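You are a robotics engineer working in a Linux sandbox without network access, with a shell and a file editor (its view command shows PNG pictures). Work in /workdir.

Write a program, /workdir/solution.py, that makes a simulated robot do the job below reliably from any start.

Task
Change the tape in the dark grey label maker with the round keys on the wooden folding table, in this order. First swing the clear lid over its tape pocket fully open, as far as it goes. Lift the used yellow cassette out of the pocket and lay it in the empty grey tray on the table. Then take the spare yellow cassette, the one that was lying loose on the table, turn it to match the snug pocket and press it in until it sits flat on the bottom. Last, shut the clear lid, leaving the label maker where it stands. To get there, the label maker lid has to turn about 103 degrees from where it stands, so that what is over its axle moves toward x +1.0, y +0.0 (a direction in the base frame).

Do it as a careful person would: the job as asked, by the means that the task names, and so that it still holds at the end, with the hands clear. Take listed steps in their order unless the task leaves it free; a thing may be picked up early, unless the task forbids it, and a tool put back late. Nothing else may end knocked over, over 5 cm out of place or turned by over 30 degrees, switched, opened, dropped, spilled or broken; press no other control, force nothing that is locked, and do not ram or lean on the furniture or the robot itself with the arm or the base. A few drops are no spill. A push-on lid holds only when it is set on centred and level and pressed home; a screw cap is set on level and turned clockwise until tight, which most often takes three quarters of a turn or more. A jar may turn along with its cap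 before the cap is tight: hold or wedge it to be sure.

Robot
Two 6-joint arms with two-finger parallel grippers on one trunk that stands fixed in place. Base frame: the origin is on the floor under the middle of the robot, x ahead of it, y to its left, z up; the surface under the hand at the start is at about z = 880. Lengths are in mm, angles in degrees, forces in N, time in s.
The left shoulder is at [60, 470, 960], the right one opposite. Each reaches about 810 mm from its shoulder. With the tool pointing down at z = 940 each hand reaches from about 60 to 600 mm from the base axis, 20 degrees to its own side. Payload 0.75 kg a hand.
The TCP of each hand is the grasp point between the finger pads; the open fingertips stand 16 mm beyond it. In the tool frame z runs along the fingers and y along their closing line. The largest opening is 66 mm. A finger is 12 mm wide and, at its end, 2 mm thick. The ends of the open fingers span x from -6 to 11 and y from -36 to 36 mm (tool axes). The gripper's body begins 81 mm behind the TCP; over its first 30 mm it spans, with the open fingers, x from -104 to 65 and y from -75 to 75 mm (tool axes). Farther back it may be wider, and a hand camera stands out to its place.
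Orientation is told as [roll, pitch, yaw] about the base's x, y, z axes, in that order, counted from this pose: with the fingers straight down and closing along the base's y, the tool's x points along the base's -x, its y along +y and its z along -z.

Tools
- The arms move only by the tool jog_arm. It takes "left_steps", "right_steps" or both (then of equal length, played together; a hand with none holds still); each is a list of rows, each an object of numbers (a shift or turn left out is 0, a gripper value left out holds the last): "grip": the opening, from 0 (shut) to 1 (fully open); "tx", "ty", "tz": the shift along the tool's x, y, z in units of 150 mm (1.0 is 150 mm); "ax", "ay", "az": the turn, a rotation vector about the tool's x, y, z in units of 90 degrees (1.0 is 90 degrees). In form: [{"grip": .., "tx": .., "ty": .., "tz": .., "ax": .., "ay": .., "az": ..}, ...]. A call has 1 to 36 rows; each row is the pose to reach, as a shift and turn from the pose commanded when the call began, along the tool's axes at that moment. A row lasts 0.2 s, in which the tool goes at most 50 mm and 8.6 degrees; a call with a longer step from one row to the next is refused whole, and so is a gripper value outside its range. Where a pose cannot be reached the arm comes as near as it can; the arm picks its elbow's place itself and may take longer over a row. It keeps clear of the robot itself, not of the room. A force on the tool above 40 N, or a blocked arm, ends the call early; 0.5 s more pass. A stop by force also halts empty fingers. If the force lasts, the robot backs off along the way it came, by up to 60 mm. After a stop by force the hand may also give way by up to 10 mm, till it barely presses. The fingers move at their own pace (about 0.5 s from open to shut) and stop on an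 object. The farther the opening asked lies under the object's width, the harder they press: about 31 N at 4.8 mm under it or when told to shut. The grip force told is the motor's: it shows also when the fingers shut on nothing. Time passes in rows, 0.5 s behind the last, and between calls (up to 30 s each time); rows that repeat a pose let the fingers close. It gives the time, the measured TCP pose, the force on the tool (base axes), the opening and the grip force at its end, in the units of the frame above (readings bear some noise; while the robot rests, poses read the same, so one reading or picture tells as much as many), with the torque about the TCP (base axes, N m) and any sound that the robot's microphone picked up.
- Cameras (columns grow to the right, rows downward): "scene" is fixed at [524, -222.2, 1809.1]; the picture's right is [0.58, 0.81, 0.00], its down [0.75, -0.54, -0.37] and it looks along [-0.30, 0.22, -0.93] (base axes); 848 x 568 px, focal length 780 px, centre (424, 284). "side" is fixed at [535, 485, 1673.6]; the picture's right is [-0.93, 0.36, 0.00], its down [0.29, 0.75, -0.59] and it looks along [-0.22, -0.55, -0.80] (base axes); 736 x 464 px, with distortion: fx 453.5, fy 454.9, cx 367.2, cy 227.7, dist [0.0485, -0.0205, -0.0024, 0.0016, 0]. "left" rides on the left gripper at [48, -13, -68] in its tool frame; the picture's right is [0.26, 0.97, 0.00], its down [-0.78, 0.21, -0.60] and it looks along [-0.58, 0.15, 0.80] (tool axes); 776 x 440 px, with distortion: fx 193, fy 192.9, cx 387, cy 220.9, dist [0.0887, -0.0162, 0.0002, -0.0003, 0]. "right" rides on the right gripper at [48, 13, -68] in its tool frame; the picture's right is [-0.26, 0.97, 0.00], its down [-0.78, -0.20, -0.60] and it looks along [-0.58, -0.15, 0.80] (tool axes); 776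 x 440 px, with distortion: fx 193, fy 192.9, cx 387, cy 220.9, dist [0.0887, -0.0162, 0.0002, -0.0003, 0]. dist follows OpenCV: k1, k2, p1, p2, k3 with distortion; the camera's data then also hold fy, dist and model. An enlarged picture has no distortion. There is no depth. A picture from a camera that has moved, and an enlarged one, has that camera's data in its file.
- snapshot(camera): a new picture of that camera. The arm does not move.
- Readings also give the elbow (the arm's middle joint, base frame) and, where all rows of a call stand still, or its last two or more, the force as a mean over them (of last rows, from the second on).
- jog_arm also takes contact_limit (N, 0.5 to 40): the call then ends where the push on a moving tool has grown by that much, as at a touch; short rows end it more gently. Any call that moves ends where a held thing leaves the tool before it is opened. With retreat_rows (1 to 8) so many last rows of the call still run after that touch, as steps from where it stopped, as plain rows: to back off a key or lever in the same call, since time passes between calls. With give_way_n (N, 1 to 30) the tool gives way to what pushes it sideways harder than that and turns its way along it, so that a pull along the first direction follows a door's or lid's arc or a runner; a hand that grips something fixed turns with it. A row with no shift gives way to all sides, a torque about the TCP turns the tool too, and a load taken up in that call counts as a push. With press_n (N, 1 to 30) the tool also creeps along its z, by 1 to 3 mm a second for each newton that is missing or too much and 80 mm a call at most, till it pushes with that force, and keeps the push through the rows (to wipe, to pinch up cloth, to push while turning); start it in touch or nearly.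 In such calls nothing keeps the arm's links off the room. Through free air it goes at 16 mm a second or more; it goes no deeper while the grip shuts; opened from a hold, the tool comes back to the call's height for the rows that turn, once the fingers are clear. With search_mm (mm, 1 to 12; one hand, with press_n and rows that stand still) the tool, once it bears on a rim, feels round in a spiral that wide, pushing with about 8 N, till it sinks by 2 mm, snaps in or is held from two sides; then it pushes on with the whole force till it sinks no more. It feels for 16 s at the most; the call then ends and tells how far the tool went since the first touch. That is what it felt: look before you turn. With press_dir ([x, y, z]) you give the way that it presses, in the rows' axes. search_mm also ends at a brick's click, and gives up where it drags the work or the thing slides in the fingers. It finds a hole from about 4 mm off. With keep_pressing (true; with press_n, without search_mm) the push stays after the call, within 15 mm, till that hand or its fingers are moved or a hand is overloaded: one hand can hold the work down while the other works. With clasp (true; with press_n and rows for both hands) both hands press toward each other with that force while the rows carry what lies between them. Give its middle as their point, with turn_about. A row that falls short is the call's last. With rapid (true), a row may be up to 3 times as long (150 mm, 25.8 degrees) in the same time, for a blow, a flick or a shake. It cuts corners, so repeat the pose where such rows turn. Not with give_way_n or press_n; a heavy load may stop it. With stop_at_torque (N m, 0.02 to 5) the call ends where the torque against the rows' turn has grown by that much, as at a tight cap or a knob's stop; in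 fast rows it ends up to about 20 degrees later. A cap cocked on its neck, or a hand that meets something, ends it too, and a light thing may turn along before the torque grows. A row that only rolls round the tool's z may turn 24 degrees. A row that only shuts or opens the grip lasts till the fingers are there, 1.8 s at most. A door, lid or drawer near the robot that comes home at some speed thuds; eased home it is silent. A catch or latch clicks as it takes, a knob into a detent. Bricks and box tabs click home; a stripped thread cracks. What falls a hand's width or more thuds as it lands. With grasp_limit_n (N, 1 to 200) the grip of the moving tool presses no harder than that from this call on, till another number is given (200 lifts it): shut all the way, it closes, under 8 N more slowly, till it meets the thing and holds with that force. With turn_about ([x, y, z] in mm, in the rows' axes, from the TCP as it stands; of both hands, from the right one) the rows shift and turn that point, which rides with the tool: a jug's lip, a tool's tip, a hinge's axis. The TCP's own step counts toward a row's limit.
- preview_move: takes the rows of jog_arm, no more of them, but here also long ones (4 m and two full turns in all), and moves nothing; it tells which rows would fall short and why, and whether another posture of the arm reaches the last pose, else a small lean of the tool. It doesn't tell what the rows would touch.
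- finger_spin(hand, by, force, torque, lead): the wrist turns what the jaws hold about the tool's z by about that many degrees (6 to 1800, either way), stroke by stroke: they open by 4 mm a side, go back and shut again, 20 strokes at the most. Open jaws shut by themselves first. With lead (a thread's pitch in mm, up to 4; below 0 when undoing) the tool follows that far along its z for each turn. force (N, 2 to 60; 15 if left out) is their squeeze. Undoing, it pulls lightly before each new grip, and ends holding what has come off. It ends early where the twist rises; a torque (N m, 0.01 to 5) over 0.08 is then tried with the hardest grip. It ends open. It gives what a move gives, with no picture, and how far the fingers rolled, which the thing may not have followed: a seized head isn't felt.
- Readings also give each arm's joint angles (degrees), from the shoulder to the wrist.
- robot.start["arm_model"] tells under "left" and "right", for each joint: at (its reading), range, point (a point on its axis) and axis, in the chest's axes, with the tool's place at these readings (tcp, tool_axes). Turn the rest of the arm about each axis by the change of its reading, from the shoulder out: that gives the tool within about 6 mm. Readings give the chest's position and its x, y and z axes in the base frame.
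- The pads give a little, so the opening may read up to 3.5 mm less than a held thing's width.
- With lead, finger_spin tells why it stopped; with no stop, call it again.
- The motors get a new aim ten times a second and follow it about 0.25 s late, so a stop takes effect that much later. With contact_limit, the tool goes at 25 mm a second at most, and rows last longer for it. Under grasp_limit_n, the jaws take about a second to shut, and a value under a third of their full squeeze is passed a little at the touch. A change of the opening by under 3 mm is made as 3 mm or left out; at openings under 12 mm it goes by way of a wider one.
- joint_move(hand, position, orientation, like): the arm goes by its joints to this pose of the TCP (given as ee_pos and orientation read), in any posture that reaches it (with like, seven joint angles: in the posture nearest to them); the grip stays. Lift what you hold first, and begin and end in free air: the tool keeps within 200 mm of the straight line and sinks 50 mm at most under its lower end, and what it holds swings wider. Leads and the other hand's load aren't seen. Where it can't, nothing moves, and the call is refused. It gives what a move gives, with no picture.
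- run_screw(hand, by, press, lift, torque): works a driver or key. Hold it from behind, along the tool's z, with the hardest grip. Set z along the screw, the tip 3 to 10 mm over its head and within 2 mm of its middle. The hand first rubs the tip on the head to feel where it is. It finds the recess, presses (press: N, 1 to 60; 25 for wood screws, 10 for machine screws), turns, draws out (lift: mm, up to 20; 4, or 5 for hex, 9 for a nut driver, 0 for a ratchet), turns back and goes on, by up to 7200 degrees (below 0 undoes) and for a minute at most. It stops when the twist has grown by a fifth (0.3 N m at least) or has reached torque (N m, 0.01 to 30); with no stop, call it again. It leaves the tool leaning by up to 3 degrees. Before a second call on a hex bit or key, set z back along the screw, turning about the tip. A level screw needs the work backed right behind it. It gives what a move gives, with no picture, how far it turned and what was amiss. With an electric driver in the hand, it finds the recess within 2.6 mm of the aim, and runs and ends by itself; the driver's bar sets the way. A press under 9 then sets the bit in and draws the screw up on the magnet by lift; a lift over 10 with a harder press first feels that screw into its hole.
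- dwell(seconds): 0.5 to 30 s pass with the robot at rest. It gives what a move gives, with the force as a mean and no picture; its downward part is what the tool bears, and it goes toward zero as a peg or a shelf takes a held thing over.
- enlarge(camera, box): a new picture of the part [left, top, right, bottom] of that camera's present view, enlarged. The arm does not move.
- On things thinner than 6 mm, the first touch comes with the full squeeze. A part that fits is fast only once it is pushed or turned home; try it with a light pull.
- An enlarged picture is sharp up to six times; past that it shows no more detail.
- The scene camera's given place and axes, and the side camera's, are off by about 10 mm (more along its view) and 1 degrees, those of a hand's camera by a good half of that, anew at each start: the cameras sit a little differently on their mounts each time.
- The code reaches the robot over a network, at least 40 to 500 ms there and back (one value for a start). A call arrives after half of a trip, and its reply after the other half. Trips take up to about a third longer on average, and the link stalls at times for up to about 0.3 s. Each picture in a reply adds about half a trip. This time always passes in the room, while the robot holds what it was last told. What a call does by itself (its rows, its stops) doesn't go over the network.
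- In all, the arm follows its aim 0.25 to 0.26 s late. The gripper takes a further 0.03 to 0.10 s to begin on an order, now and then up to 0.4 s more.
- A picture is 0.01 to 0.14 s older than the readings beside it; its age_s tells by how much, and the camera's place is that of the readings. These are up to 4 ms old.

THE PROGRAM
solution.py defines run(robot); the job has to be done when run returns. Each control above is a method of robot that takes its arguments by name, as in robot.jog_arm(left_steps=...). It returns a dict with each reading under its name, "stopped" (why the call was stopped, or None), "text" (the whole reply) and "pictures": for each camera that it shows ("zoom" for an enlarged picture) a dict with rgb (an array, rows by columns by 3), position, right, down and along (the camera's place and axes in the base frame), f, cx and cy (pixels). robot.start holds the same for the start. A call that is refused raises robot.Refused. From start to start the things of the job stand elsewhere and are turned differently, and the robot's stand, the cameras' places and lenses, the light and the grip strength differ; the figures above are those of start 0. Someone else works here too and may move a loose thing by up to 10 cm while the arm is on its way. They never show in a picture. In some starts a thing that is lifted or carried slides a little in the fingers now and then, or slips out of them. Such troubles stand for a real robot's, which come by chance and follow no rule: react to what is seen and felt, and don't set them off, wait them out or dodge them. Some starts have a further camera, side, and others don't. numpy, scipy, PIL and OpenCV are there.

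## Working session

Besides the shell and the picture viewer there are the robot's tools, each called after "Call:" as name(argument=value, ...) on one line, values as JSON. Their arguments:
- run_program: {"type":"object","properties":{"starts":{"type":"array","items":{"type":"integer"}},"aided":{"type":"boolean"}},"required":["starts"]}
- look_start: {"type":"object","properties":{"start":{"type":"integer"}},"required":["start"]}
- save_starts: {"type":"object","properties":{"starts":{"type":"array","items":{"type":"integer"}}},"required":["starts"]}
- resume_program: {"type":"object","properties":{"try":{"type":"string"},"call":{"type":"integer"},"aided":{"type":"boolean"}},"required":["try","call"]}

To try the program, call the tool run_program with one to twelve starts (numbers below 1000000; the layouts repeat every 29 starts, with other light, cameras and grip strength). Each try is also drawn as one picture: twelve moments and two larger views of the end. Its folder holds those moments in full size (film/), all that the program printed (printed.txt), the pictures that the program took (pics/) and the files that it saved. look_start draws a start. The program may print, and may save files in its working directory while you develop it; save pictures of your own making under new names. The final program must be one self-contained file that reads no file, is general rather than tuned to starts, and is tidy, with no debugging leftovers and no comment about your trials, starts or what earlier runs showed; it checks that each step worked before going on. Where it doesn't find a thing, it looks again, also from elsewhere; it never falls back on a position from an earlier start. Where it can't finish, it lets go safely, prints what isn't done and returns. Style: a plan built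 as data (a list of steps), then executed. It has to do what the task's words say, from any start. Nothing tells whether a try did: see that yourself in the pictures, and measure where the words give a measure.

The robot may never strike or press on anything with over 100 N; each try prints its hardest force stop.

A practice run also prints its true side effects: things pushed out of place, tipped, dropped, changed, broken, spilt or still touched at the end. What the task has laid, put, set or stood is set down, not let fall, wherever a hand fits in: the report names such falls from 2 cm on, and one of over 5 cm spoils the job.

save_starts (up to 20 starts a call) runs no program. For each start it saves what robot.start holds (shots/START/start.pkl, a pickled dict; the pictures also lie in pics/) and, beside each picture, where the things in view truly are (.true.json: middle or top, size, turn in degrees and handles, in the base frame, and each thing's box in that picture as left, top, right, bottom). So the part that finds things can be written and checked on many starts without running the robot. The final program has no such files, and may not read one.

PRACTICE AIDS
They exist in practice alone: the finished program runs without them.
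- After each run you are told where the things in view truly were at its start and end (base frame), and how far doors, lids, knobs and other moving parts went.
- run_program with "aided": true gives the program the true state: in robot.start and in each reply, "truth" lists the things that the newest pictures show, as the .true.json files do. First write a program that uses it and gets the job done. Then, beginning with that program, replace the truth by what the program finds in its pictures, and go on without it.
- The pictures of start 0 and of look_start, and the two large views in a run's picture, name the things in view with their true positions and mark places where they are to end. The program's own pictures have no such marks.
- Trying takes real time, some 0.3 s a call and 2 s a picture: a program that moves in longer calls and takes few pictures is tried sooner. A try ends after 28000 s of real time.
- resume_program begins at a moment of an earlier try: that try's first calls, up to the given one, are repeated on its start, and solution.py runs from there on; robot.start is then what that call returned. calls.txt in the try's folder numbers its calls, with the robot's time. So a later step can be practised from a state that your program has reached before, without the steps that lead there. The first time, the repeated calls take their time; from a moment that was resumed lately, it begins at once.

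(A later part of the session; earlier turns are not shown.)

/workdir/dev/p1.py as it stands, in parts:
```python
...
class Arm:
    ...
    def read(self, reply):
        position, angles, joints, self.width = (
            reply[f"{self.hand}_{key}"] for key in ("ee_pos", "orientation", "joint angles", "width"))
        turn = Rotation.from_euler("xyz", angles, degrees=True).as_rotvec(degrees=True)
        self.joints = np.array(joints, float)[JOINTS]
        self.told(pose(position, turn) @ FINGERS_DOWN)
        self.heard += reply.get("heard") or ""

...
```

```bash
cd /workdir/dev && cat p1.py
```

```text
"""Change the tape cassette of a label maker.

Lengths are in mm and angles in degrees; poses are 4x4 frames in the base frame.
Outlines of simple shape models are fitted to the pictures. One Gaussian belief ties
the things, the camera mounts and the arms' joint offsets together, so that each look
from a hand tells where its fingertips truly are.
"""
import itertools
from collections import namedtuple

import cv2
import numpy as np
from scipy.spatial.transform import Rotation

inv, norm = np.linalg.inv, np.linalg.norm


class Failed(Exception):
    """A step could not be done."""


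# ---------------------------------------------------------------- geometry

def vec(*numbers):
    return np.array(numbers, float)


def pose(shift=(0, 0, 0), turn=(0, 0, 0)):
    frame = np.eye(4)
    frame[:3, :3] = cv2.Rodrigues(np.radians(np.array(turn, float)))[0]
    frame[:3, 3] = shift
    return frame


def pose_from_axes(origin, axes):
    return pose(origin, Rotation.from_matrix(np.transpose(axes)).as_rotvec(degrees=True))


def turn_of(frame):
    return Rotation.from_matrix(frame[:3, :3]).as_rotvec(degrees=True)


def yaw_of(frame):
    return np.degrees(np.arctan2(-frame[0, 1], frame[1, 1]))


def tilt_of(frame):
    return np.degrees(np.arccos(min(abs(frame[2, 2]), 1.0)))


def wrapped(angle, period=360):
    return (angle + period / 2) % period - period / 2


def place(frame, points):
    return np.asarray(points, float) @ frame[:3, :3].T + frame[:3, 3]


def yawed(angle):
    return pose(turn=(0, 0, angle))


def box(xs, ys, zs):
    return np.array(list(itertools.product(xs, ys, zs)), float)


def ring(x, y, radius, z):
    angles = np.radians(np.arange(0, 360, 15))
    return np.c_[x + radius * np.cos(angles), y + radius * np.sin(angles), np.full(24, z)]


def rounded_box(xs, ys, zs, radius, edge):
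    """Corners of a box whose upright edges have the radius and whose rims the edge."""
    points = []
    for (x, sx), (y, sy), (z, sz) in itertools.product(*(zip(r, (-1, 1)) for r in (xs, ys, zs))):
        for up, round_ in np.radians(list(itertools.product((0, 30, 60, 90), range(0, 91, 18)))):
            out = radius - edge + edge * np.cos(up)
            points.append((x + sx * (out * np.cos(round_) - radius),
                           y + sy * (out * np.sin(round_) - radius),
                           z + sz * edge * (np.sin(up) - 1)))
    return np.array(points)


# ---------------------------------------------------------------- belief

class Belief:
    """One Gaussian over named groups of numbers."""

    def __init__(self):
        self.slots, self.mean, self.cov = {}, np.zeros(0), np.zeros((0, 0))

    def __getitem__(self, name):
        return self.mean[self.slots[name]]

    def restart(self, name, value, spread):
        if name not in self.slots:
            self.slots[name] = len(self.mean) + np.arange(len(spread))
            self.mean, self.cov = (np.pad(a, (0, len(spread))) for a in (self.mean, self.cov))
        slot = self.slots[name]
        self.mean[slot] = value
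        self.cov[slot, :] = self.cov[:, slot] = 0
        self.loosen(name, spread)

    def loosen(self, name, spread):
        slot = self.slots[name]
        self.cov[slot, slot] += np.square(spread)

    def fit(self, names, errors, prior):
        """Move the named groups to make errors() small; return their covariance."""
        slot = np.concatenate([self.slots[name] for name in names])
        weight = inv(self.cov[np.ix_(slot, slot)])
        for _ in range(3):
            error, slopes = errors(), []
            for i in slot:
                self.mean[i] += 0.01
                slopes.append((errors() - error) / 0.01)
                self.mean[i] -= 0.01
            slopes = np.array(slopes)
            trusted = slopes / (1 + error ** 2) / max(1, len(error) / 40)
            cov = inv(weight + trusted @ slopes.T)
            self.mean[slot] -= cov @ (trusted @ error + weight @ (self.mean - prior)[slot])
        return cov

    def surprise(self, names, prior):
        """How many standard deviations the named groups lie from the prior."""
        slot = np.concatenate([self.slots[name] for name in names])
        change = (self.mean - prior)[slot]
        return np.sqrt(change @ np.linalg.solve(self.cov[np.ix_(slot, slot)], change))

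    def accept(self, names, cov, prior):
        """Pass a fit on to all that is tied to the named groups."""
        slot = np.concatenate([self.slots[name] for name in names])
        before = self.cov[np.ix_(slot, slot)]
        gain = self.cov[:, slot] @ inv(before)
        self.mean = prior + gain @ (self.mean - prior)[slot]
        self.cov = self.cov + gain @ (cov - before) @ gain.T
        self.cov = (self.cov + self.cov.T) / 2


# ---------------------------------------------------------------- pictures

def chroma(rgb, more, less):
    return 255 * (rgb[..., more] - rgb[..., less]) / (rgb[..., more] + rgb[..., less] + 30)


SHADES = {  # about 1 more inside a part of that shade than just outside it, or over
    "bright": lambda rgb: rgb.mean(-1) / 25,
    "dark": lambda rgb: -rgb.mean(-1) / 12,
    "red": lambda rgb: (rgb[..., 0] - rgb[..., 2]) / 25,
    "green": lambda rgb: (rgb[..., 1] - rgb[..., 2]) / 12,
    "grey": lambda rgb: chroma(rgb, 2, 0) / 20,
    "yellow": lambda rgb: chroma(rgb, 1, 2) / 25,
}

# A part with a like edge close by is only sought once the fit is within its reach.
Part = namedtuple("Part", "shade corners reach", defaults=[np.inf])
Edges = namedtuple("Edges", "points pixels normals found")


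def border(flat, corners, gap):
    """Points along the convex hull of flat, taken from corners, and their outward normals."""
    first = cv2.convexHull(np.float32(flat), returnPoints=False).ravel()
    second = np.roll(first, -1)
    ends = np.r_[0, np.cumsum(norm(corners[second] - corners[first], axis=1))]
    along = np.arange(gap / 2, ends[-1], gap)
    side = np.searchsorted(ends, along) - 1
    share = ((along - ends[side]) / (ends[side + 1] - ends[side]))[:, None]
    first, second = first[side], second[side]
    normals = (flat[second] - flat[first])[:, ::-1] * (1, -1)
    return (corners[first] * (1 - share) + corners[second] * share,
            normals / norm(normals, axis=1, keepdims=True))


def in_front(corners, depth=5):
    """The corners of that part of a convex body which lies before the camera."""
    front, back = corners[corners[:, 2] >= depth], corners[corners[:, 2] < depth, None]
    cuts = front + (back - front) * (front[:, 2:] - depth) / (front[:, 2:] - back[..., 2:])
    return np.vstack([front, cuts.reshape(-1, 3)])


class View:
    """An enlarged picture. Its methods take points and frames in the camera's axes."""

    def __init__(self, camera, picture):
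        self.camera = camera
        self.rgb = picture["rgb"].astype(np.float32)
        self.told = pose_from_axes(picture["position"], [picture[k] for k in ("right", "down", "along")])
        self.focal, self.centre = picture["f"], vec(picture["cx"], picture["cy"])

    def project(self, points):
        return points[..., :2] / np.maximum(points[..., 2:], 1.0) * self.focal + self.centre

    def sample(self, pixels):
        pixels = np.clip(pixels, -9, 9999).astype(np.float32)
        return cv2.remap(self.rgb, pixels[..., 0], pixels[..., 1], cv2.INTER_LINEAR,
                         borderValue=(np.nan,) * 3)

    def cover(self, corners):
        """Blank out a convex body that hides what lies behind it."""
        if corners[:, 2].max() < 6:
            return
        hull = cv2.convexHull(np.int32(self.project(in_front(corners))))
        mask = cv2.fillConvexPoly(np.zeros(self.rgb.shape[:2], np.uint8), hull, 1)
        self.rgb[cv2.dilate(mask, np.ones((5, 5), np.uint8)) > 0] = np.nan

    def edges(self, parts, frame, reach, gap):
        """For each visible point of the parts' outlines, the best edge within reach."""
        out = [(np.zeros((0, 3)), np.zeros((0, 2)), np.zeros((0, 2)), np.zeros(0, bool))]
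        for shade, corners, widest in parts:
            seen = in_front(place(frame, corners))
            if reach > widest or len(seen) < 4 or np.ptp(seen, axis=0).max() < gap:
                continue
            points, normals = border(self.project(seen), seen, gap)
            pixels = self.project(points)
            strides = normals * np.maximum(reach * self.focal / points[:, 2:], 5)
            steps = np.linspace(-1, 1, 41)
            profile = SHADES[shade](self.sample(pixels[:, None] + steps[:, None] * strides[:, None]))
            half = max(2, round(30 / np.median(norm(strides, axis=1))))
            fall = np.nan_to_num(profile[:, :-2 * half] - profile[:, 2 * half:], nan=-99)
            steps = steps[half:-half]
            best = np.argmax(fall * (1 - 0.4 * (steps / steps[-1]) ** 2), axis=1)
            peak = fall[np.arange(len(best)), best]
            weights = np.clip(fall - peak[:, None] / 2, 1e-9, None)
            weights *= abs(np.arange(len(steps)) - best[:, None]) <= 2 * half
            pixels = pixels + (weights @ steps / weights.sum(1))[:, None] * strides
            found = (peak > 1) & (best > 0) & (best < len(steps) - 1)
            visible = ~np.isnan(profile[:, 16:25]).any(1)
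            out.append([a[visible] for a in (place(inv(frame), points), pixels, normals, found)])
        return Edges(*map(np.concatenate, zip(*out)))

    def misses(self, edges, frame):
        """How far each outline point lies from its edge, in mm."""
        seen = place(frame, edges.points)
        return ((self.project(seen) - edges.pixels) * edges.normals).sum(1) * seen[:, 2] / self.focal

    def search(self, eye, parts, frame, radius, yaws, cell=3):
        """Slide and turn a frame over a level plane; return its best places, best first.

        Here eye, the camera's pose, and frame are in the base frame.
        """
        corners = place(frame, np.vstack([part.corners for part in parts]))
        origin = vec(*frame[:2, 3], corners[:, 2].max())
        near = round(radius / cell)
        rim = int(norm(corners - origin, axis=1).max() * 1.5 / cell) + 4
        grid = np.arange(-near - rim, near + rim + 1) * cell
        ground = origin + np.stack(np.meshgrid(grid, grid, [0], indexing="ij"), -1)[:, :, 0]
        rgb = cv2.GaussianBlur(self.sample(self.project(place(inv(eye), ground))), (3, 3), 0.6)
        maps = {part.shade: SHADES[part.shade](rgb) for part in parts}

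        def window(shade, point):
            i, j = np.clip(np.round(point / cell).astype(int), -rim, rim) + rim
            return maps[shade][i:i + 2 * near + 1, j:j + 2 * near + 1]

        def flat(points):
            rays = points - eye[:3, 3]
            return (eye[:3, 3] + rays * (origin[2] - eye[2, 3]) / rays[:, 2:] - origin)[:, :2]

        scores = np.zeros((len(yaws), 2 * near + 1, 2 * near + 1), np.float32)
        for score, yaw in zip(scores, yaws):
            for shade, corners, _ in parts:
                corners = place(frame @ yawed(yaw), corners)
                points, normals = border(flat(corners), corners, np.ptp(corners, axis=0).max() / 7)
                for point, normal in zip(flat(points), normals):
                    step = window(shade, point - 5 * normal) - window(shade, point + 5 * normal)
                    score += np.fmin(np.fmax(step, 0), 1.5) / (1.5 * len(points) * len(parts))
        places = []
        while len(places) < 6 and scores.max() > 0.12:
            k, i, j = np.unravel_index(scores.argmax(), scores.shape)
            places.append(pose(vec(i - near, j - near, 0) * cell) @ frame @ yawed(yaws[k]))
            scores[:, max(i - 8, 0):i + 9, max(j - 8, 0):j + 9] = 0
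        return places


# ---------------------------------------------------------------- arms

JOINTS = [0, 1, 3, 4, 5, 6]
TIP = vec(3.65, 0, 16)
FULL_OPENING = 66.0
FULL_STRETCH = 600
FINGERS_DOWN = pose(turn=(0, 180, 0))
HAND = np.vstack([
    box((-20, 20), np.linspace(-75, 75, 7), (-81,)),
    box((42, 60), np.linspace(-24, 24, 3), (-62,)), box((65,), np.linspace(-24, 24, 3), (-81, -111)),
    box((-60, -82, -104), np.linspace(-21, 21, 3), (-81, -125))])
STIFFNESS = vec(43, 265, 227, 78, 37, 10)  # N m a radian
# How far each joint rests from its command after turning backward, and forward.
SLACK = np.array([(0.15, 1.9, 0.85, 0.15, 0.35, 0.25), (-0.15, 0.2, -0.3, -0.15, -0.15, -0.25)])


def aim(tip, heading=0, lean=0, spin=0):
    """The tool pose with the fingertips at tip, leaning so that they point along the heading."""
    return (pose(tip) @ yawed(heading) @ pose(turn=(0, -lean, 0)) @ yawed(spin)
            @ FINGERS_DOWN @ pose(-TIP))


def raised(frame, height):
    return pose((0, 0, height)) @ frame


def turned(tool, angle):
    """The tool pose turned about the upright line through the fingertips."""
    tip = place(tool, TIP)
    return pose(tip) @ yawed(angle) @ pose(-tip) @ tool


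def fingers(width, back=-24):
    """The corners of both fingers in the tool frame, from their ends back to that z."""
    end = box((-1.34, 8.65), (0, 1.65), (16,))
    root = box((-15.56, 16.61), (3.86, 19.43), (-24,))
    finger = np.vstack([end, end + (root - end) * (16 - back) / 40]) + (0, width / 2, 0)
    return [finger * (1, side, 1) for side in (-1, 1)]


def between(start, end, share):
    """A tool pose on the way from start to end, the fingertips on a straight line."""
    frame = start @ pose(turn=share * turn_of(inv(start) @ end))
    tip = place(start, TIP) * (1 - share) + place(end, TIP) * share
    return pose(tip - place(frame, TIP)) @ frame


class Arm:
    """One arm. Poses are true ones; its moves allow for joint offsets, sag and friction."""

    def __init__(self, robot, hand, belief):
        self.robot, self.hand, self.belief = robot, hand, belief
        model = robot.start["arm_model"][hand]
        chest = pose_from_axes(robot.start["chest position"], robot.start["chest axes"])
        self.zero, self.limits, pivots, axes = (
            np.array(model[key], float)[JOINTS] for key in ("at", "range", "point", "axis"))
        self.pivots = place(chest, pivots)
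        self.axes = axes @ chest[:3, :3].T / norm(axes, axis=1, keepdims=True)
        self.tool = chest @ pose_from_axes(model["tcp"], model["tool_axes"])
        self.shoulder, self.wrist = self.pivots[1], place(inv(self.tool), self.pivots[4])
        self.side = np.sign(self.shoulder[1])
        belief.restart(hand, 0, (1, 1.5, 2, 3, 2.5, 2.5))
        self.slack, self.drift = SLACK.copy(), np.zeros(6)
        self.opening, self.pushing, self.bearing, self.heard = FULL_OPENING, None, None, ""
        self.read(robot.start)
        self.command = self.forward(self.joints)

    def links(self, joints):
        frames = [np.eye(4)]
        for pivot, axis, angle in zip(self.pivots, self.axes, joints - self.zero):
            step = pose(turn=axis * angle)
            step[:3, 3] = pivot - step[:3, :3] @ pivot
            frames.append(frames[-1] @ step)
        return np.array(frames)

    def forward(self, joints):
        return self.links(joints)[-1] @ self.tool

    def slopes(self, joints):
        """The tool pose, and the fingertips' shift and turn for a radian of each joint."""
        links = self.links(joints)
        frame = links[-1] @ self.tool
        axes = np.einsum("nij,nj->ni", links[:-1, :3, :3], self.axes)
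        pivots = np.einsum("nij,nj->ni", links[:-1, :3, :3], self.pivots) + links[:-1, :3, 3]
        return frame, np.cross(axes, place(frame, TIP) - pivots), axes

    def inverse(self, goal, joints=None):
        """The joint angles for a tool pose, or None where the arm cannot take it."""
        if joints is None:
            x, y, _ = place(goal, self.wrist) - self.shoulder
            waist = -self.side * np.degrees(np.arctan2(y, x))
            joints = vec(waist, 20, 55, 0, 80, wrapped(waist + self.side * yaw_of(goal)))
            joints = self.solve(goal, joints)
            joints = None if joints is None else wrapped(joints)
        else:
            joints = self.solve(goal, joints)
        return joints if joints is not None and self.leeway(joints) > 0 else None

    def solve(self, goal, joints):
        for _ in range(25):
            frame, shifts, turns = self.slopes(joints)
            error = np.r_[place(goal, TIP) - place(frame, TIP), np.radians(turn_of(goal @ inv(frame))) * 200]
            if norm(error) < 0.02:
                return joints
            slopes = np.c_[shifts, turns * 200]
            step = np.degrees(np.linalg.solve(slopes @ slopes.T + 4 * np.eye(6), slopes @ error))
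            joints = joints + step / max(1, abs(step).max() / 25)
        return None

    def reach(self, goal, joints=None):
        joints = self.inverse(goal, joints)
        if joints is None:
            raise Failed(f"the {self.hand} arm cannot reach the place")
        return joints

    def leeway(self, joints):
        return min((joints - self.limits[:, 0]).min(), (self.limits[:, 1] - joints).min())

    def stretch(self, frame):
        return norm(place(frame, self.wrist) - self.shoulder)

    def drawn_in(self, frame, way):
        home = (self.shoulder - frame[:3, 3]) * (1, 1, 0)
        return pose(home / norm(home) * way) @ frame

    def in_reach(self, frame, spare=0):
        return self.drawn_in(frame, 1.3 * max(self.stretch(frame) + spare - FULL_STRETCH, 0))

    def above(self, frame, height):
        """A pose over the given one: straight up for 30 mm, then also back and toward the shoulder."""
        way = max(height - 30, 0)
        return self.drawn_in(pose((*(-0.8 * way * frame[:2, 2]), height)) @ frame, 0.35 * way)

    def leaning(self, frame, heading, lean, spin):
        """The tool pose for the fingertips at the frame, leaning more where they would not reach."""
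        poses = [frame @ aim((0, 0, 0), heading, lean + more, spin) for more in range(13)]
        return next((tool for tool in poses if self.stretch(tool) < FULL_STRETCH - 14), poses[-1])

    def read(self, reply):
        position, angles, joints, self.width = (
            reply[f"{self.hand}_{key}"] for key in ("ee_pos", "orientation", "joint angles", "width"))
        turn = Rotation.from_euler("xyz", angles, degrees=True).as_rotvec(degrees=True)
        self.joints = np.array(joints, float)[JOINTS]
        self.told(pose(position, turn) @ FINGERS_DOWN)
        self.heard += reply.get("heard") or ""

    def told(self, frame):
        """Take the joint angles from a reading of the tool's pose, which is the finer one."""
        joints = self.solve(frame, self.joints)
        self.joints = self.joints if joints is None else joints

    @property
    def posture(self):
        return self.joints + self.belief[self.hand]

    @property
    def now(self):
        return self.forward(self.posture)

    @property
    def tip(self):
        return place(self.now, TIP)

    def miss(self, goal):
        return self.tip - place(goal, TIP)

    def lag(self, joints):
        """How far the joints will rest from their command, going the way they drift."""
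        backward, forward = self.slack.copy()
        backward[1] += (norm((place(self.forward(joints), self.wrist) - self.shoulder)[:2]) - 350) / 160
        return forward + (backward - forward) * (1 - self.drift) / 2

    def resume(self):
        """Work out the command from where the arm rests, after the robot has changed it."""
        self.command, self.pushing, self.bearing = self.forward(self.joints - self.lag(self.joints)), None, None

    def send(self, frames, **options):
        for first in range(0, len(frames), 36):
            batch, rows = frames[first:first + 36], []
            for frame in batch:
                step = inv(self.command) @ frame
                numbers = np.r_[step[:3, 3] / 150, turn_of(step) / 90, self.opening / FULL_OPENING]
                rows.append(dict(zip(("tx", "ty", "tz", "ax", "ay", "az", "grip"), numbers.tolist())))
            reply = self.robot.jog_arm(**{f"{self.hand}_steps": rows}, **options)
            self.read(reply)
            if reply["stopped"]:
                self.resume()
                raise Failed(f"the {self.hand} arm was stopped: {reply['stopped']}")
            self.command = batch[-1]

    def play(self, postures, free):
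        """Go through true joint angles, one a row. In free air the miss refines the slack."""
        frames, last = [], self.command
        before = self.joints if self.pushing is None else self.pushing
        for joints in np.array(postures) - self.belief[self.hand]:
            self.drift = np.clip(self.drift + (joints - before) / 0.08, -1, 1)
            frame = self.forward(joints - self.lag(joints))
            change = inv(last) @ frame
            count = int(max(norm(change[:3, 3]) / 45, norm(turn_of(change)) / 8)) + 1
            frames += [between(last, frame, (i + 1) / count) for i in range(count)]
            last, before = frame, joints
        self.send(frames + frames[-1:])
        self.pushing = None if free else before
        if free:
            learnt = self.slack + 0.6 * np.outer((-1, 1), self.drift).clip(0) * (self.joints - before)
            self.slack = np.clip(learnt, SLACK - 1.2, SLACK + 1.2)

    def move(self, *goals, pace=12, free=True):
        """Go along straight lines through the goals, pace mm a row; free if it ends in the air."""
        joints = self.posture if self.pushing is None else self.pushing + self.belief[self.hand]
        postures, start = [], self.forward(joints)
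        for goal in goals:
            length = max(norm(place(goal, TIP) - place(start, TIP)), 3 * norm(turn_of(inv(start) @ goal)))
            count = int(length / pace) + 1
            for i in range(count):
                joints = self.reach(between(start, goal, (i + 1) / count), joints)
                postures.append(joints)
            start = goal
        for last in (False, False, True):
            try:
                return self.play(postures, free)
            except Failed as stop:
                # Near full stretch the joints' friction alone can read as the force limit.
                if last or "force" not in str(stop) or self.stretch(self.now) < 565:
                    raise
                postures = postures[np.argmin(norm(postures - self.posture, axis=1)):]

    def settle(self, goal, within=1.3):
        """Go to a pose in free air and work off what is left of the error."""
        for _ in range(5):
            if norm(self.miss(goal)) > within:
                self.move(goal, pace=7)

    def sink(self, goal, within=2.2):
        """Go down to a pose as far as what is in the way lets the hand; return how high it stays."""
        beyond = 0
        for _ in range(4):
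            self.move(raised(goal, -beyond), pace=5, free=False)
            height = self.miss(goal)[2]
            beyond += min(height, 6)
            if height < within:
                break
        return height

    def press(self, force, slide=(0, 0, 0)):
        """Bear down with the fingertips, at a slant so that the joints' give does not drag them; then slide."""
        shifts = self.slopes(self.posture)[1]
        way = -(shifts[:, 2] / STIFFNESS) @ shifts * (0.6, 0.6, 1)
        self.bearing = way / norm(way)
        shifts = np.linspace((0, 0, 0), slide, int(norm(slide) / 2.5) + 1)
        self.send([self.command] * 11 + [pose(shift) @ self.command for shift in shifts],
                  press_n=force, press_dir=(self.bearing @ self.command[:3, :3]).tolist())

    def lift_off(self):
        """End a press, which has taken the command down by an unknown way."""
        if self.bearing is None:
            return
        level = self.tip[2]
        for _ in range(7):
            before = self.joints
            self.send([pose(-self.bearing * way) @ self.command for way in (7, 14, 20, 20)])
            if self.tip[2] > level + 8:
                break
        self.drift = np.clip((self.joints - before) / 0.08, -1, 1)
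        self.resume()

    def grip(self, opening, force=25):
        self.opening = opening
        self.send([self.command] * 3, grasp_limit_n=force)

    def swing_to(self, goal):
        """Go to a pose by the joints; both ends have to be well above the table."""
        joints = self.reach(goal) - self.belief[self.hand]
        command = self.forward(joints)
        angles = Rotation.from_matrix((command @ FINGERS_DOWN)[:3, :3]).as_euler("xyz", degrees=True)
        reply = self.robot.joint_move(hand=self.hand, position=command[:3, 3].tolist(),
                                      orientation=angles.tolist(), like=np.insert(joints, 2, 0).tolist())
        self.read(reply)
        self.command, self.pushing = command, None
        if reply["stopped"]:
            self.resume()
            raise Failed(f"the {self.hand} arm was stopped: {reply['stopped']}")
```

```bash
cd /workdir/dev && cat faults.py; wc ../runs/028_start14/log.txt; cut -c1-170 ../runs/028_start14/log.txt | tail -70
```

```text
# ======================= dev: own drops, to practise the recovery
DROPPED = {}
_carry_job = Job.carry
def _faulty(self, name, transfer):
    key = name
    rng = np.random.default_rng(int(abs(sum(REC.start['left_ee_pos']) * 10)) + 7 * len(name) + DROPPED.get(key, 0))
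    if DROPPED.get(key, 0) >= 1 or transfer is self.way_back: return _carry_job(self, name, transfer)
    DROPPED[key] = DROPPED.get(key, 0) + 1
    arm = transfer.arm; share = rng.uniform(0.1, 1.0)
    def send(frames, **o):
        del arm.send
        arm.send(frames[:max(1, int(len(frames) * share))], **o)
        keep = arm.opening; arm.opening = FULL_OPENING; arm.send([arm.command] * 4); arm.opening = keep; arm.send([arm.command] * 5)
        log('  FAULT', name, round(share, 2), REC.truth())
        arm.pushing = None
        raise Failed('injected drop')
    arm.send = send
    return _carry_job(self, name, transfer)
Job.carry = _faulty
  251  3371 19031 ../runs/028_start14/log.txt
186   obs scene tray OK 0.95 [ 320.4 -227.8  882.9] -87.5 t0.1 
187   obs scene used NO 0.42,0.00,0.42,0.00,0.00,0.41,0.22 [470.7  26.3 899.2] 2.4 t0.2 
187   obs scene used NO 0.41,0.00,0.41,0.00,0.00,0.27,0.19 [470.7  26.3 899.2] 2.4 t0.2 
189   obs scene used NO 0.00 [ 515.8   21.4 1015. ] 0.0 t0.0 
190   obs scene used NO 0.44 [488.5  31.5 928. ] 0.0 t0.0 
191   obs scene used NO 0.16 [ 515.8   47.1 1015. ] -6.0 t0.0 
192   obs scene used NO 0.00 [ 515.8   21.4 1015. ] 0.0 t0.0 
193   obs scene used NO 0.44 [488.5  31.5 928. ] 0.0 t0.0 
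194   obs scene used NO 0.28 [ 515.8   47.1 1015. ] -6.0 t0.0 
195   obs side used OK 0.61,0.22,0.61,0.00,0.00,0.00,0.36 [470.6  26.  899.2] 2.4 t0.2 
196   obs scene tray OK 0.95 [ 320.4 -227.8  882.9] -87.5 t0.1 
197   obs scene used NO 0.42,0.00,0.42,0.00,0.00,0.41,0.22 [470.6  26.  899.2] 2.4 t0.2 
197   obs scene used NO 0.40,0.00,0.41,0.00,0.00,0.27,0.00 [470.6  26.  899.2] 2.4 t0.2 
199   obs scene used NO 0.00 [ 515.8   21.4 1015. ] 0.0 t0.0 
200   obs scene used NO 0.45 [488.5  31.5 928. ] 0.0 t0.0 
201   obs scene used NO 0.16 [ 515.8   47.1 1015. ] -6.0 t0.0 
202   obs scene used NO 0.00 [ 515.8   21.4 1015. ] 0.0 t0.0 
203   obs scene used NO 0.43 [488.5  31.5 928. ] 0.0 t0.0 
204   obs scene used NO 0.29 [ 515.8   47.1 1015. ] -6.0 t0.0 
205   obs side used OK 0.61,0.00,0.61,0.00,0.00,0.00,0.36 [470.5  25.8 899.2] 2.4 t0.2 
206 swing_to l [-54.6   6.1 146.9] e[-3.7  2.  -8.9] w0.0 F[-12.  19.  -8.]  
207   obs left maker OK 0.64,0.64,0.00,0.07,0.07,0.16,0.17 [463.9  45.8 883.2] -0.8 t0.2 
208 move l [  7.6 -18.6  65.7] e[ 0.8  1.2 -0.3] w0.0 F[-15.  22.  -3.]  
209   obs left maker OK 0.63,0.63 [464.   45.7 883.2] -0.8 t0.2 
210   obs left used NO 0.00,0.00,0.00,0.00,0.00,0.00,0.00 [470.5  25.8 899.1] 2.4 t0.2 
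211 move l [-16.3 -10.  134.4] e[ 1.8 -1.1 -0.4] w0.0 F[ 18. -25.   6.]  
212 swing_to l [-296.   216.   205.3] e[ 1.5 -4.4 -3.5] w0.0 F[  5. -11.   6.]  
213   obs scene tray OK 0.95 [ 320.5 -227.8  882.8] -87.5 t0.1 
214   obs scene used NO 0.39,0.00,0.39,0.00,0.00,0.27,0.22 [470.5  25.8 899.1] 2.4 t0.2 
214   obs scene used NO 0.39,0.00,0.40,0.00,0.00,0.27,0.19 [470.5  25.8 899.1] 2.4 t0.2 
216   obs scene used NO 0.00 [ 515.8   31.7 1014.9] -0.0 t0.0 
217   obs scene used NO 0.45 [488.5  31.5 927.9] -0.0 t0.0 
218   obs scene used NO 0.29 [ 515.8   31.7 1014.9] -0.0 t0.0 
219   obs scene used NO 0.46 [488.5  31.5 927.9] -0.0 t0.0 
220   obs side used OK 0.61,0.61,0.23,0.00,0.00,0.00,0.36 [470.5  25.7 899.2] 2.4 t0.2 
221   obs scene tray OK 0.95 [ 320.5 -227.8  882.9] -87.5 t0.1 
222   obs scene used NO 0.42,0.00,0.42,0.00,0.00,0.42,0.21 [470.5  25.7 899.2] 2.4 t0.2 
222   obs scene used NO 0.42,0.00,0.42,0.00,0.00,0.27,0.20 [470.5  25.7 899.2] 2.4 t0.2 
224   obs scene used NO 0.00 [ 515.8   21.4 1015. ] 0.0 t0.0 
225   obs scene used NO 0.45 [488.5  31.5 928. ] 0.0 t0.0 
226   obs scene used NO 0.00 [ 515.8   47.1 1015. ] -6.0 t0.0 
227   obs scene used NO 0.00 [ 515.8   21.4 1015. ] 0.0 t0.0 
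228   obs scene used NO 0.44 [488.5  31.5 928. ] 0.0 t0.0 
229   obs scene used NO 0.28 [ 515.8   47.1 1015. ] -6.0 t0.0 
230   obs side used OK 0.61,0.61,0.00,0.00,0.00,0.00,0.36 [470.4  25.5 899.2] 2.3 t0.2 
231   obs scene tray OK 0.95 [ 320.5 -227.8  882.9] -87.5 t0.1 
232   obs scene used NO 0.42,0.00,0.42,0.00,0.00,0.39,0.23 [470.4  25.5 899.2] 2.3 t0.2 
232   obs scene used NO 0.42,0.00,0.42,0.00,0.00,0.27,0.20 [470.4  25.5 899.2] 2.3 t0.2 
234   obs scene used NO 0.00 [ 515.8   21.4 1015. ] 0.0 t0.0 
235   obs scene used NO 0.45 [488.5  31.5 928. ] 0.0 t0.0 
236   obs scene used NO 0.16 [ 515.8   47.1 1015. ] -6.0 t0.0 
237   obs scene used NO 0.00 [ 515.8   21.4 1015. ] 0.0 t0.0 
238   obs scene used NO 0.43 [488.5  31.5 928. ] 0.0 t0.0 
239   obs scene used NO 0.29 [ 515.8   47.1 1015. ] -6.0 t0.0 
240   obs side used OK 0.61,0.61,0.34,0.00,0.00,0.00,0.36 [470.4  25.4 899.2] 2.3 t0.2 
241 swing_to l [-55.3   6.2 147. ] e[-4.2  2.5 -8.9] w0.0 F[-12.  19.  -6.]  
242   obs left maker OK 0.64,0.64,0.00,0.06,0.06,0.17,0.15 [463.9  45.7 883.2] -0.9 t0.2 
243 move l [  6.1 -21.6  66.4] e[-0.5 -1.3  0.4] w0.0 F[-13.  18.  -3.]  
244   obs left maker OK 0.62,0.62 [464.1  45.6 883.1] -0.8 t0.2 
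245   obs left used NO 0.00,0.00,0.00,0.00,0.00,0.00,0.00 [470.4  25.4 899.1] 2.3 t0.2 
246 move l [-19.3 -11.8 135.3] e[-0.4 -0.4  0.6] w0.0 F[ 17. -25.   5.]  
247 swing_to l [-295.4  215.8  205.2] e[ 2.4 -4.4 -3.7] w0.0 F[  4. -10.   7.]  
248   obs scene tray OK 0.95 [ 320.5 -227.8  882.8] -87.5 t0.1 
249   obs scene used NO 0.41,0.00,0.42,0.00,0.00,0.42,0.23 [470.4  25.4 899.1] 2.3 t0.2 
249   obs scene used NO 0.41,0.00,0.42,0.00,0.00,0.27,0.00 [470.4  25.4 899.1] 2.3 t0.2 
251   obs scene used NO 0.00 [ 515.8   31.7 1014.9] 0.0 t0.0 
252   obs scene used NO 0.45 [488.5  31.5 927.9] 0.0 t0.0 
253   obs scene used NO 0.30 [ 515.8   31.7 1014.9] 0.0 t0.0 
254   obs scene used NO 0.00 [488.5  31.5 927.9] 0.0 t0.0 
255   obs side used OK 0.61,0.61,0.31,0.00,0.00,0.00,0.36 [470.3  25.3 899.1] 2.3 t0.2 
```

```bash
cd /workdir/dev && ls ../runs/028_start14 ../runs/028_start14/film | head -60; grep -n "FAULT" ../runs/028_start14/log.txt | cut -c1-400; sed -n 75,125p ../runs/028_start14/log.txt | cut -c1-170; cat pics.py | head -30
```

```text
../runs/028_start14:
calls.pkl
calls.txt
film
film.png
log.txt
pics
printed.txt
solution.py

../runs/028_start14/film:
00_0s.png
01_19s.png
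02_39s.png
03_60s.png
04_79s.png
05_98s.png
06_133s.png
07_159s.png
08_189s.png
09_221s.png
10_262s.png
11_299s.png
77:  FAULT used 0.74 | lid 105 bay [460,49,896] -90 t0 U[471,34,918] -88 t90 S[308,240,889] 114 t0
76 move l [-2.7  1.8 47.4] e[-2.5  1.7 -5.5] w58.9 F[ -1.   2. -10.]  | lid 105 bay [460,49,896] -90 t0 U[458,50,930] -91 t1 S[308,240,889] 114 t0
77   obs left used OK 0.80 [459.6  49.  924.3] -0.4 t2.5 hold [-0.2 -0.1  1.8] [-0.1 -1.5  0.1]
  FAULT used 0.74 | lid 105 bay [460,49,896] -90 t0 U[471,34,918] -88 t90 S[308,240,889] 114 t0
80 !! move Failed('injected drop')
81 grip l [-40.1 -21.1  64.3]  w0.0 F[  9. -16.  -0.]  | lid 105 bay [460,49,896] -90 t0 U[471,34,918] -88 t90 S[308,240,889] 114 t0
82 move l [-66.7 -10.1 133.3] e[-0.6  0.1 -1.3] w0.0 F[  8. -12.  -1.]  
83 swing_to l [-292.   215.9  204.8] e[ 2.6 -4.1 -3.8] w0.0 F[  4. -11.   7.]  
84   obs scene tray OK 0.95 [ 319.8 -226.7  883.1] -87.5 t0.0 
86   obs scene used NO 0.00 [ 515.8   24.1 1015.2] -0.0 t0.0 
87   obs scene used NO 0.52 [485.6  31.5 928.2] 6.0 t0.0 
88   obs scene used NO 0.16 [ 515.8   49.8 1015.2] -6.0 t0.0 
89   obs scene used NO 0.00 [ 515.8   24.1 1015.2] -0.0 t0.0 
90   obs scene used NO 0.51 [485.6  31.5 928.2] 6.0 t0.0 
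91   obs scene used NO 0.29 [ 515.8   49.8 1015.2] -6.0 t0.0 
93   obs side used NO 0.32 [463.3  29.4 899.2] -30.0 t0.0 
94   obs side used NO 0.35 [476.7  55.5 928.2] -30.0 t0.0 
95   obs side used NO 0.15 [ 516.6  133.9 1015.2] -30.0 t0.0 
96   obs side used NO 0.43 [264.   54.  883.2] 6.0 t0.0 
97   obs side used NO 0.50 [300.6  92.3 929.2] 6.0 t0.0 
98   obs side used NO 0.45 [264.   27.  883.2] 6.0 t0.0 
99   obs side used NO 0.52 [300.6  67.5 929.2] 6.0 t0.0 
100   obs side used NO 0.00 [463.3  29.4 899.2] -30.0 t0.0 
101   obs side used NO 0.00 [476.7  55.5 928.2] -30.0 t0.0 
102   obs side used NO 0.00 [ 516.6  133.9 1015.2] -30.0 t0.0 
103   obs side used NO 0.00 [264.   54.  883.2] 6.0 t0.0 
104   obs side used NO 0.51 [300.6  92.3 929.2] 6.0 t0.0 
105   obs side used NO 0.00 [264.   27.  883.2] 6.0 t0.0 
106   obs side used NO 0.50 [300.6  67.5 929.2] 6.0 t0.0 
107 grip l [-294.2  218.2  203.7]  w66.1 F[ 1. -1.  1.]  
108 swing_to l [-135.3   72.1  193.9] e[-1.9  0.8 -5.3] w66.1 F[-13.  16. -13.]  
110   obs left used NO 0.00 [495.   30.  883.2] 6.0 t0.0 
111   obs left used NO 0.30 [397.5 -56.7 893.2] -6.0 t0.0 
112   obs left used NO 0.39 [384.1 -37.7 923.2] -6.0 t0.0 
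113   obs left used NO 0.00 [495.   30.  883.2] 6.0 t0.0 
114   obs left used NO 0.29 [397.5 -56.7 893.2] -6.0 t0.0 
115   obs left used NO 0.39 [384.1 -37.7 923.2] -6.0 t0.0 
116 swing_to l [-132.3  279.   191.6] e[ 2.8 -2.4 -7.6] w66.1 F[13. -8.  8.]  
118   obs left used NO 0.34 [321.  210.  883.2] 30.0 t0.0 
119   obs left used NO 0.00 [492.   -0.  883.2] 12.0 t0.0 
120   obs left used NO 0.50 [467.9  29.8 928.2] 30.0 t0.0 
121   obs left used NO 0.30 [321.  210.  883.2] 30.0 t0.0 
122   obs left used NO 0.00 [492.   -0.  883.2] 12.0 t0.0 
123   obs left used OK 0.68 [460.   51.2 938.4] 28.9 t12.7 
124 swing_to l [-293.8  215.8  204.5] e[ 0.9 -4.2 -4.1] w66.1 F[  5. -11.   7.]  
125   obs scene tray OK 0.95 [ 319.7 -226.8  883. ] -87.5 t0.0 
126   obs scene used NO 0.00,0.00,0.00,0.00,0.00,0.00,0.00 [460.   51.3 938.4] 28.9 t12.7 
126   obs scene used OK 0.00,0.00,0.51,0.00,0.00,0.00,0.21 [485.7  28.8 949.8] 1.9 t11.7 
127   obs scene tray OK 0.95 [ 319.7 -226.9  883. ] -87.5 t0.0 
128   obs scene used OK 0.50,0.50,0.00,0.50,0.00,0.50,0.50 [485.9  27.5 955.7] 1.7 t13.1 
129 grip l [-290.   213.4  210.7]  w0.0 F[ 3. -8.  6.]  
130 swing_to l [-46.4  11.9 203.3] e[-3.3  0.1 -8.4] w0.0 F[-14.  22. -11.]  
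import sys,pickle,cv2,numpy as np
from vis import sheet
C=pickle.load(open(sys.argv[1]+'/calls.pkl','rb'))
P=[(i,k['camera'],r['pictures']['zoom']['rgb']) for i,(n,k,r) in enumerate(C) if n=='enlarge' and not isinstance(r,str)]
if len(sys.argv)<3: print([(i,c) for i,c,_ in P]); sys.exit()
ims=[]
for i,c,im in P:
    if str(i) in sys.argv[4:]:
        im=im.copy(); cv2.putText(im,f'{i} {c}',(5,25),0,.9,(255,0,0),2); ims.append(im)
sheet(ims,int(sys.argv[2]),int(sys.argv[3]))
```

```bash
cd /workdir/dev && python pics.py ../runs/028_start14 3 520 87 94 123 210 209 195
```

```text
(no output)
```

View /tmp/a.png

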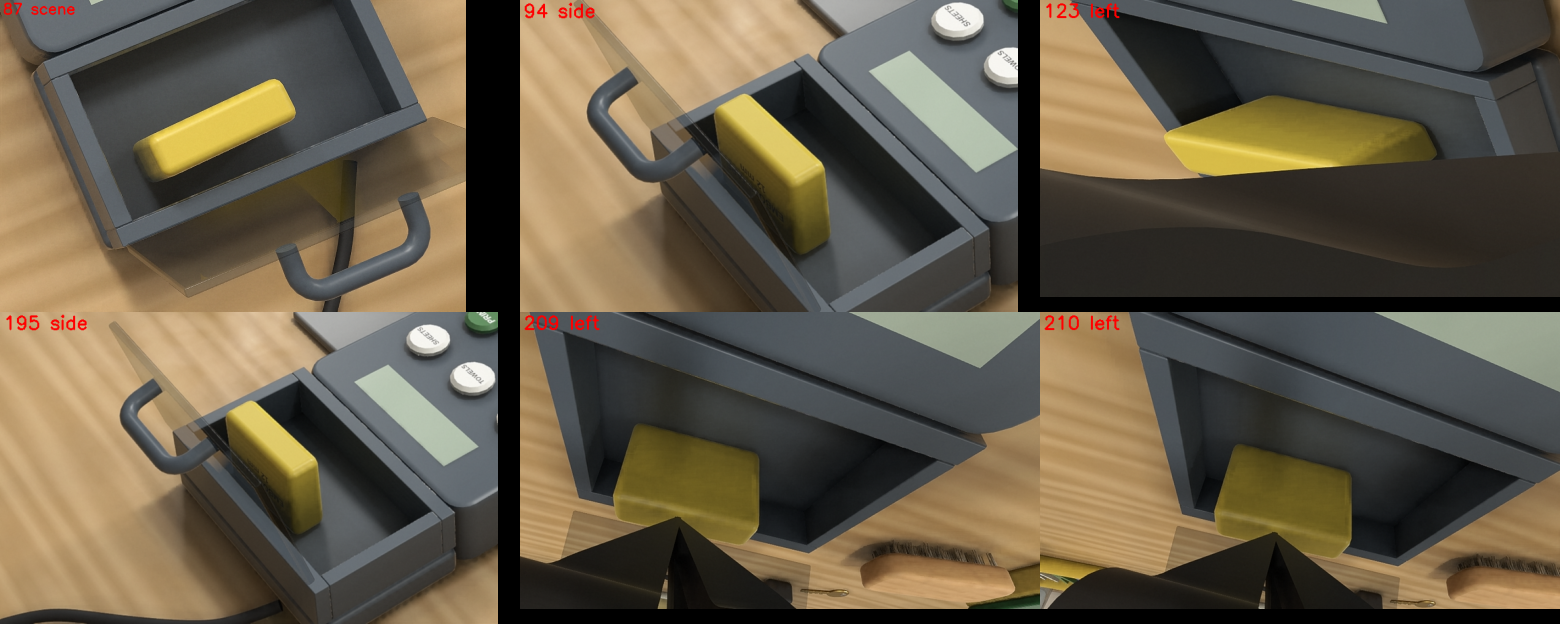

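```bash
cd /workdir/dev && cat p1.py p2.py p3.py > ../solution.py && cp ../solution.py final_v4.py && cd .. && python -c "import ast;ast.parse(open('solution.py').read())" && awk 'length>120' solution.py | wc -l && grep -nE "open\(|pickle|truth|REC|log\(" solution.py; python -m pyflakes solution.py 2>&1 | head; wc -l solution.py
```

```text
0
1112:    def lid_is_open(self):
python3.13: No module named pyflakes
1339 solution.py
```

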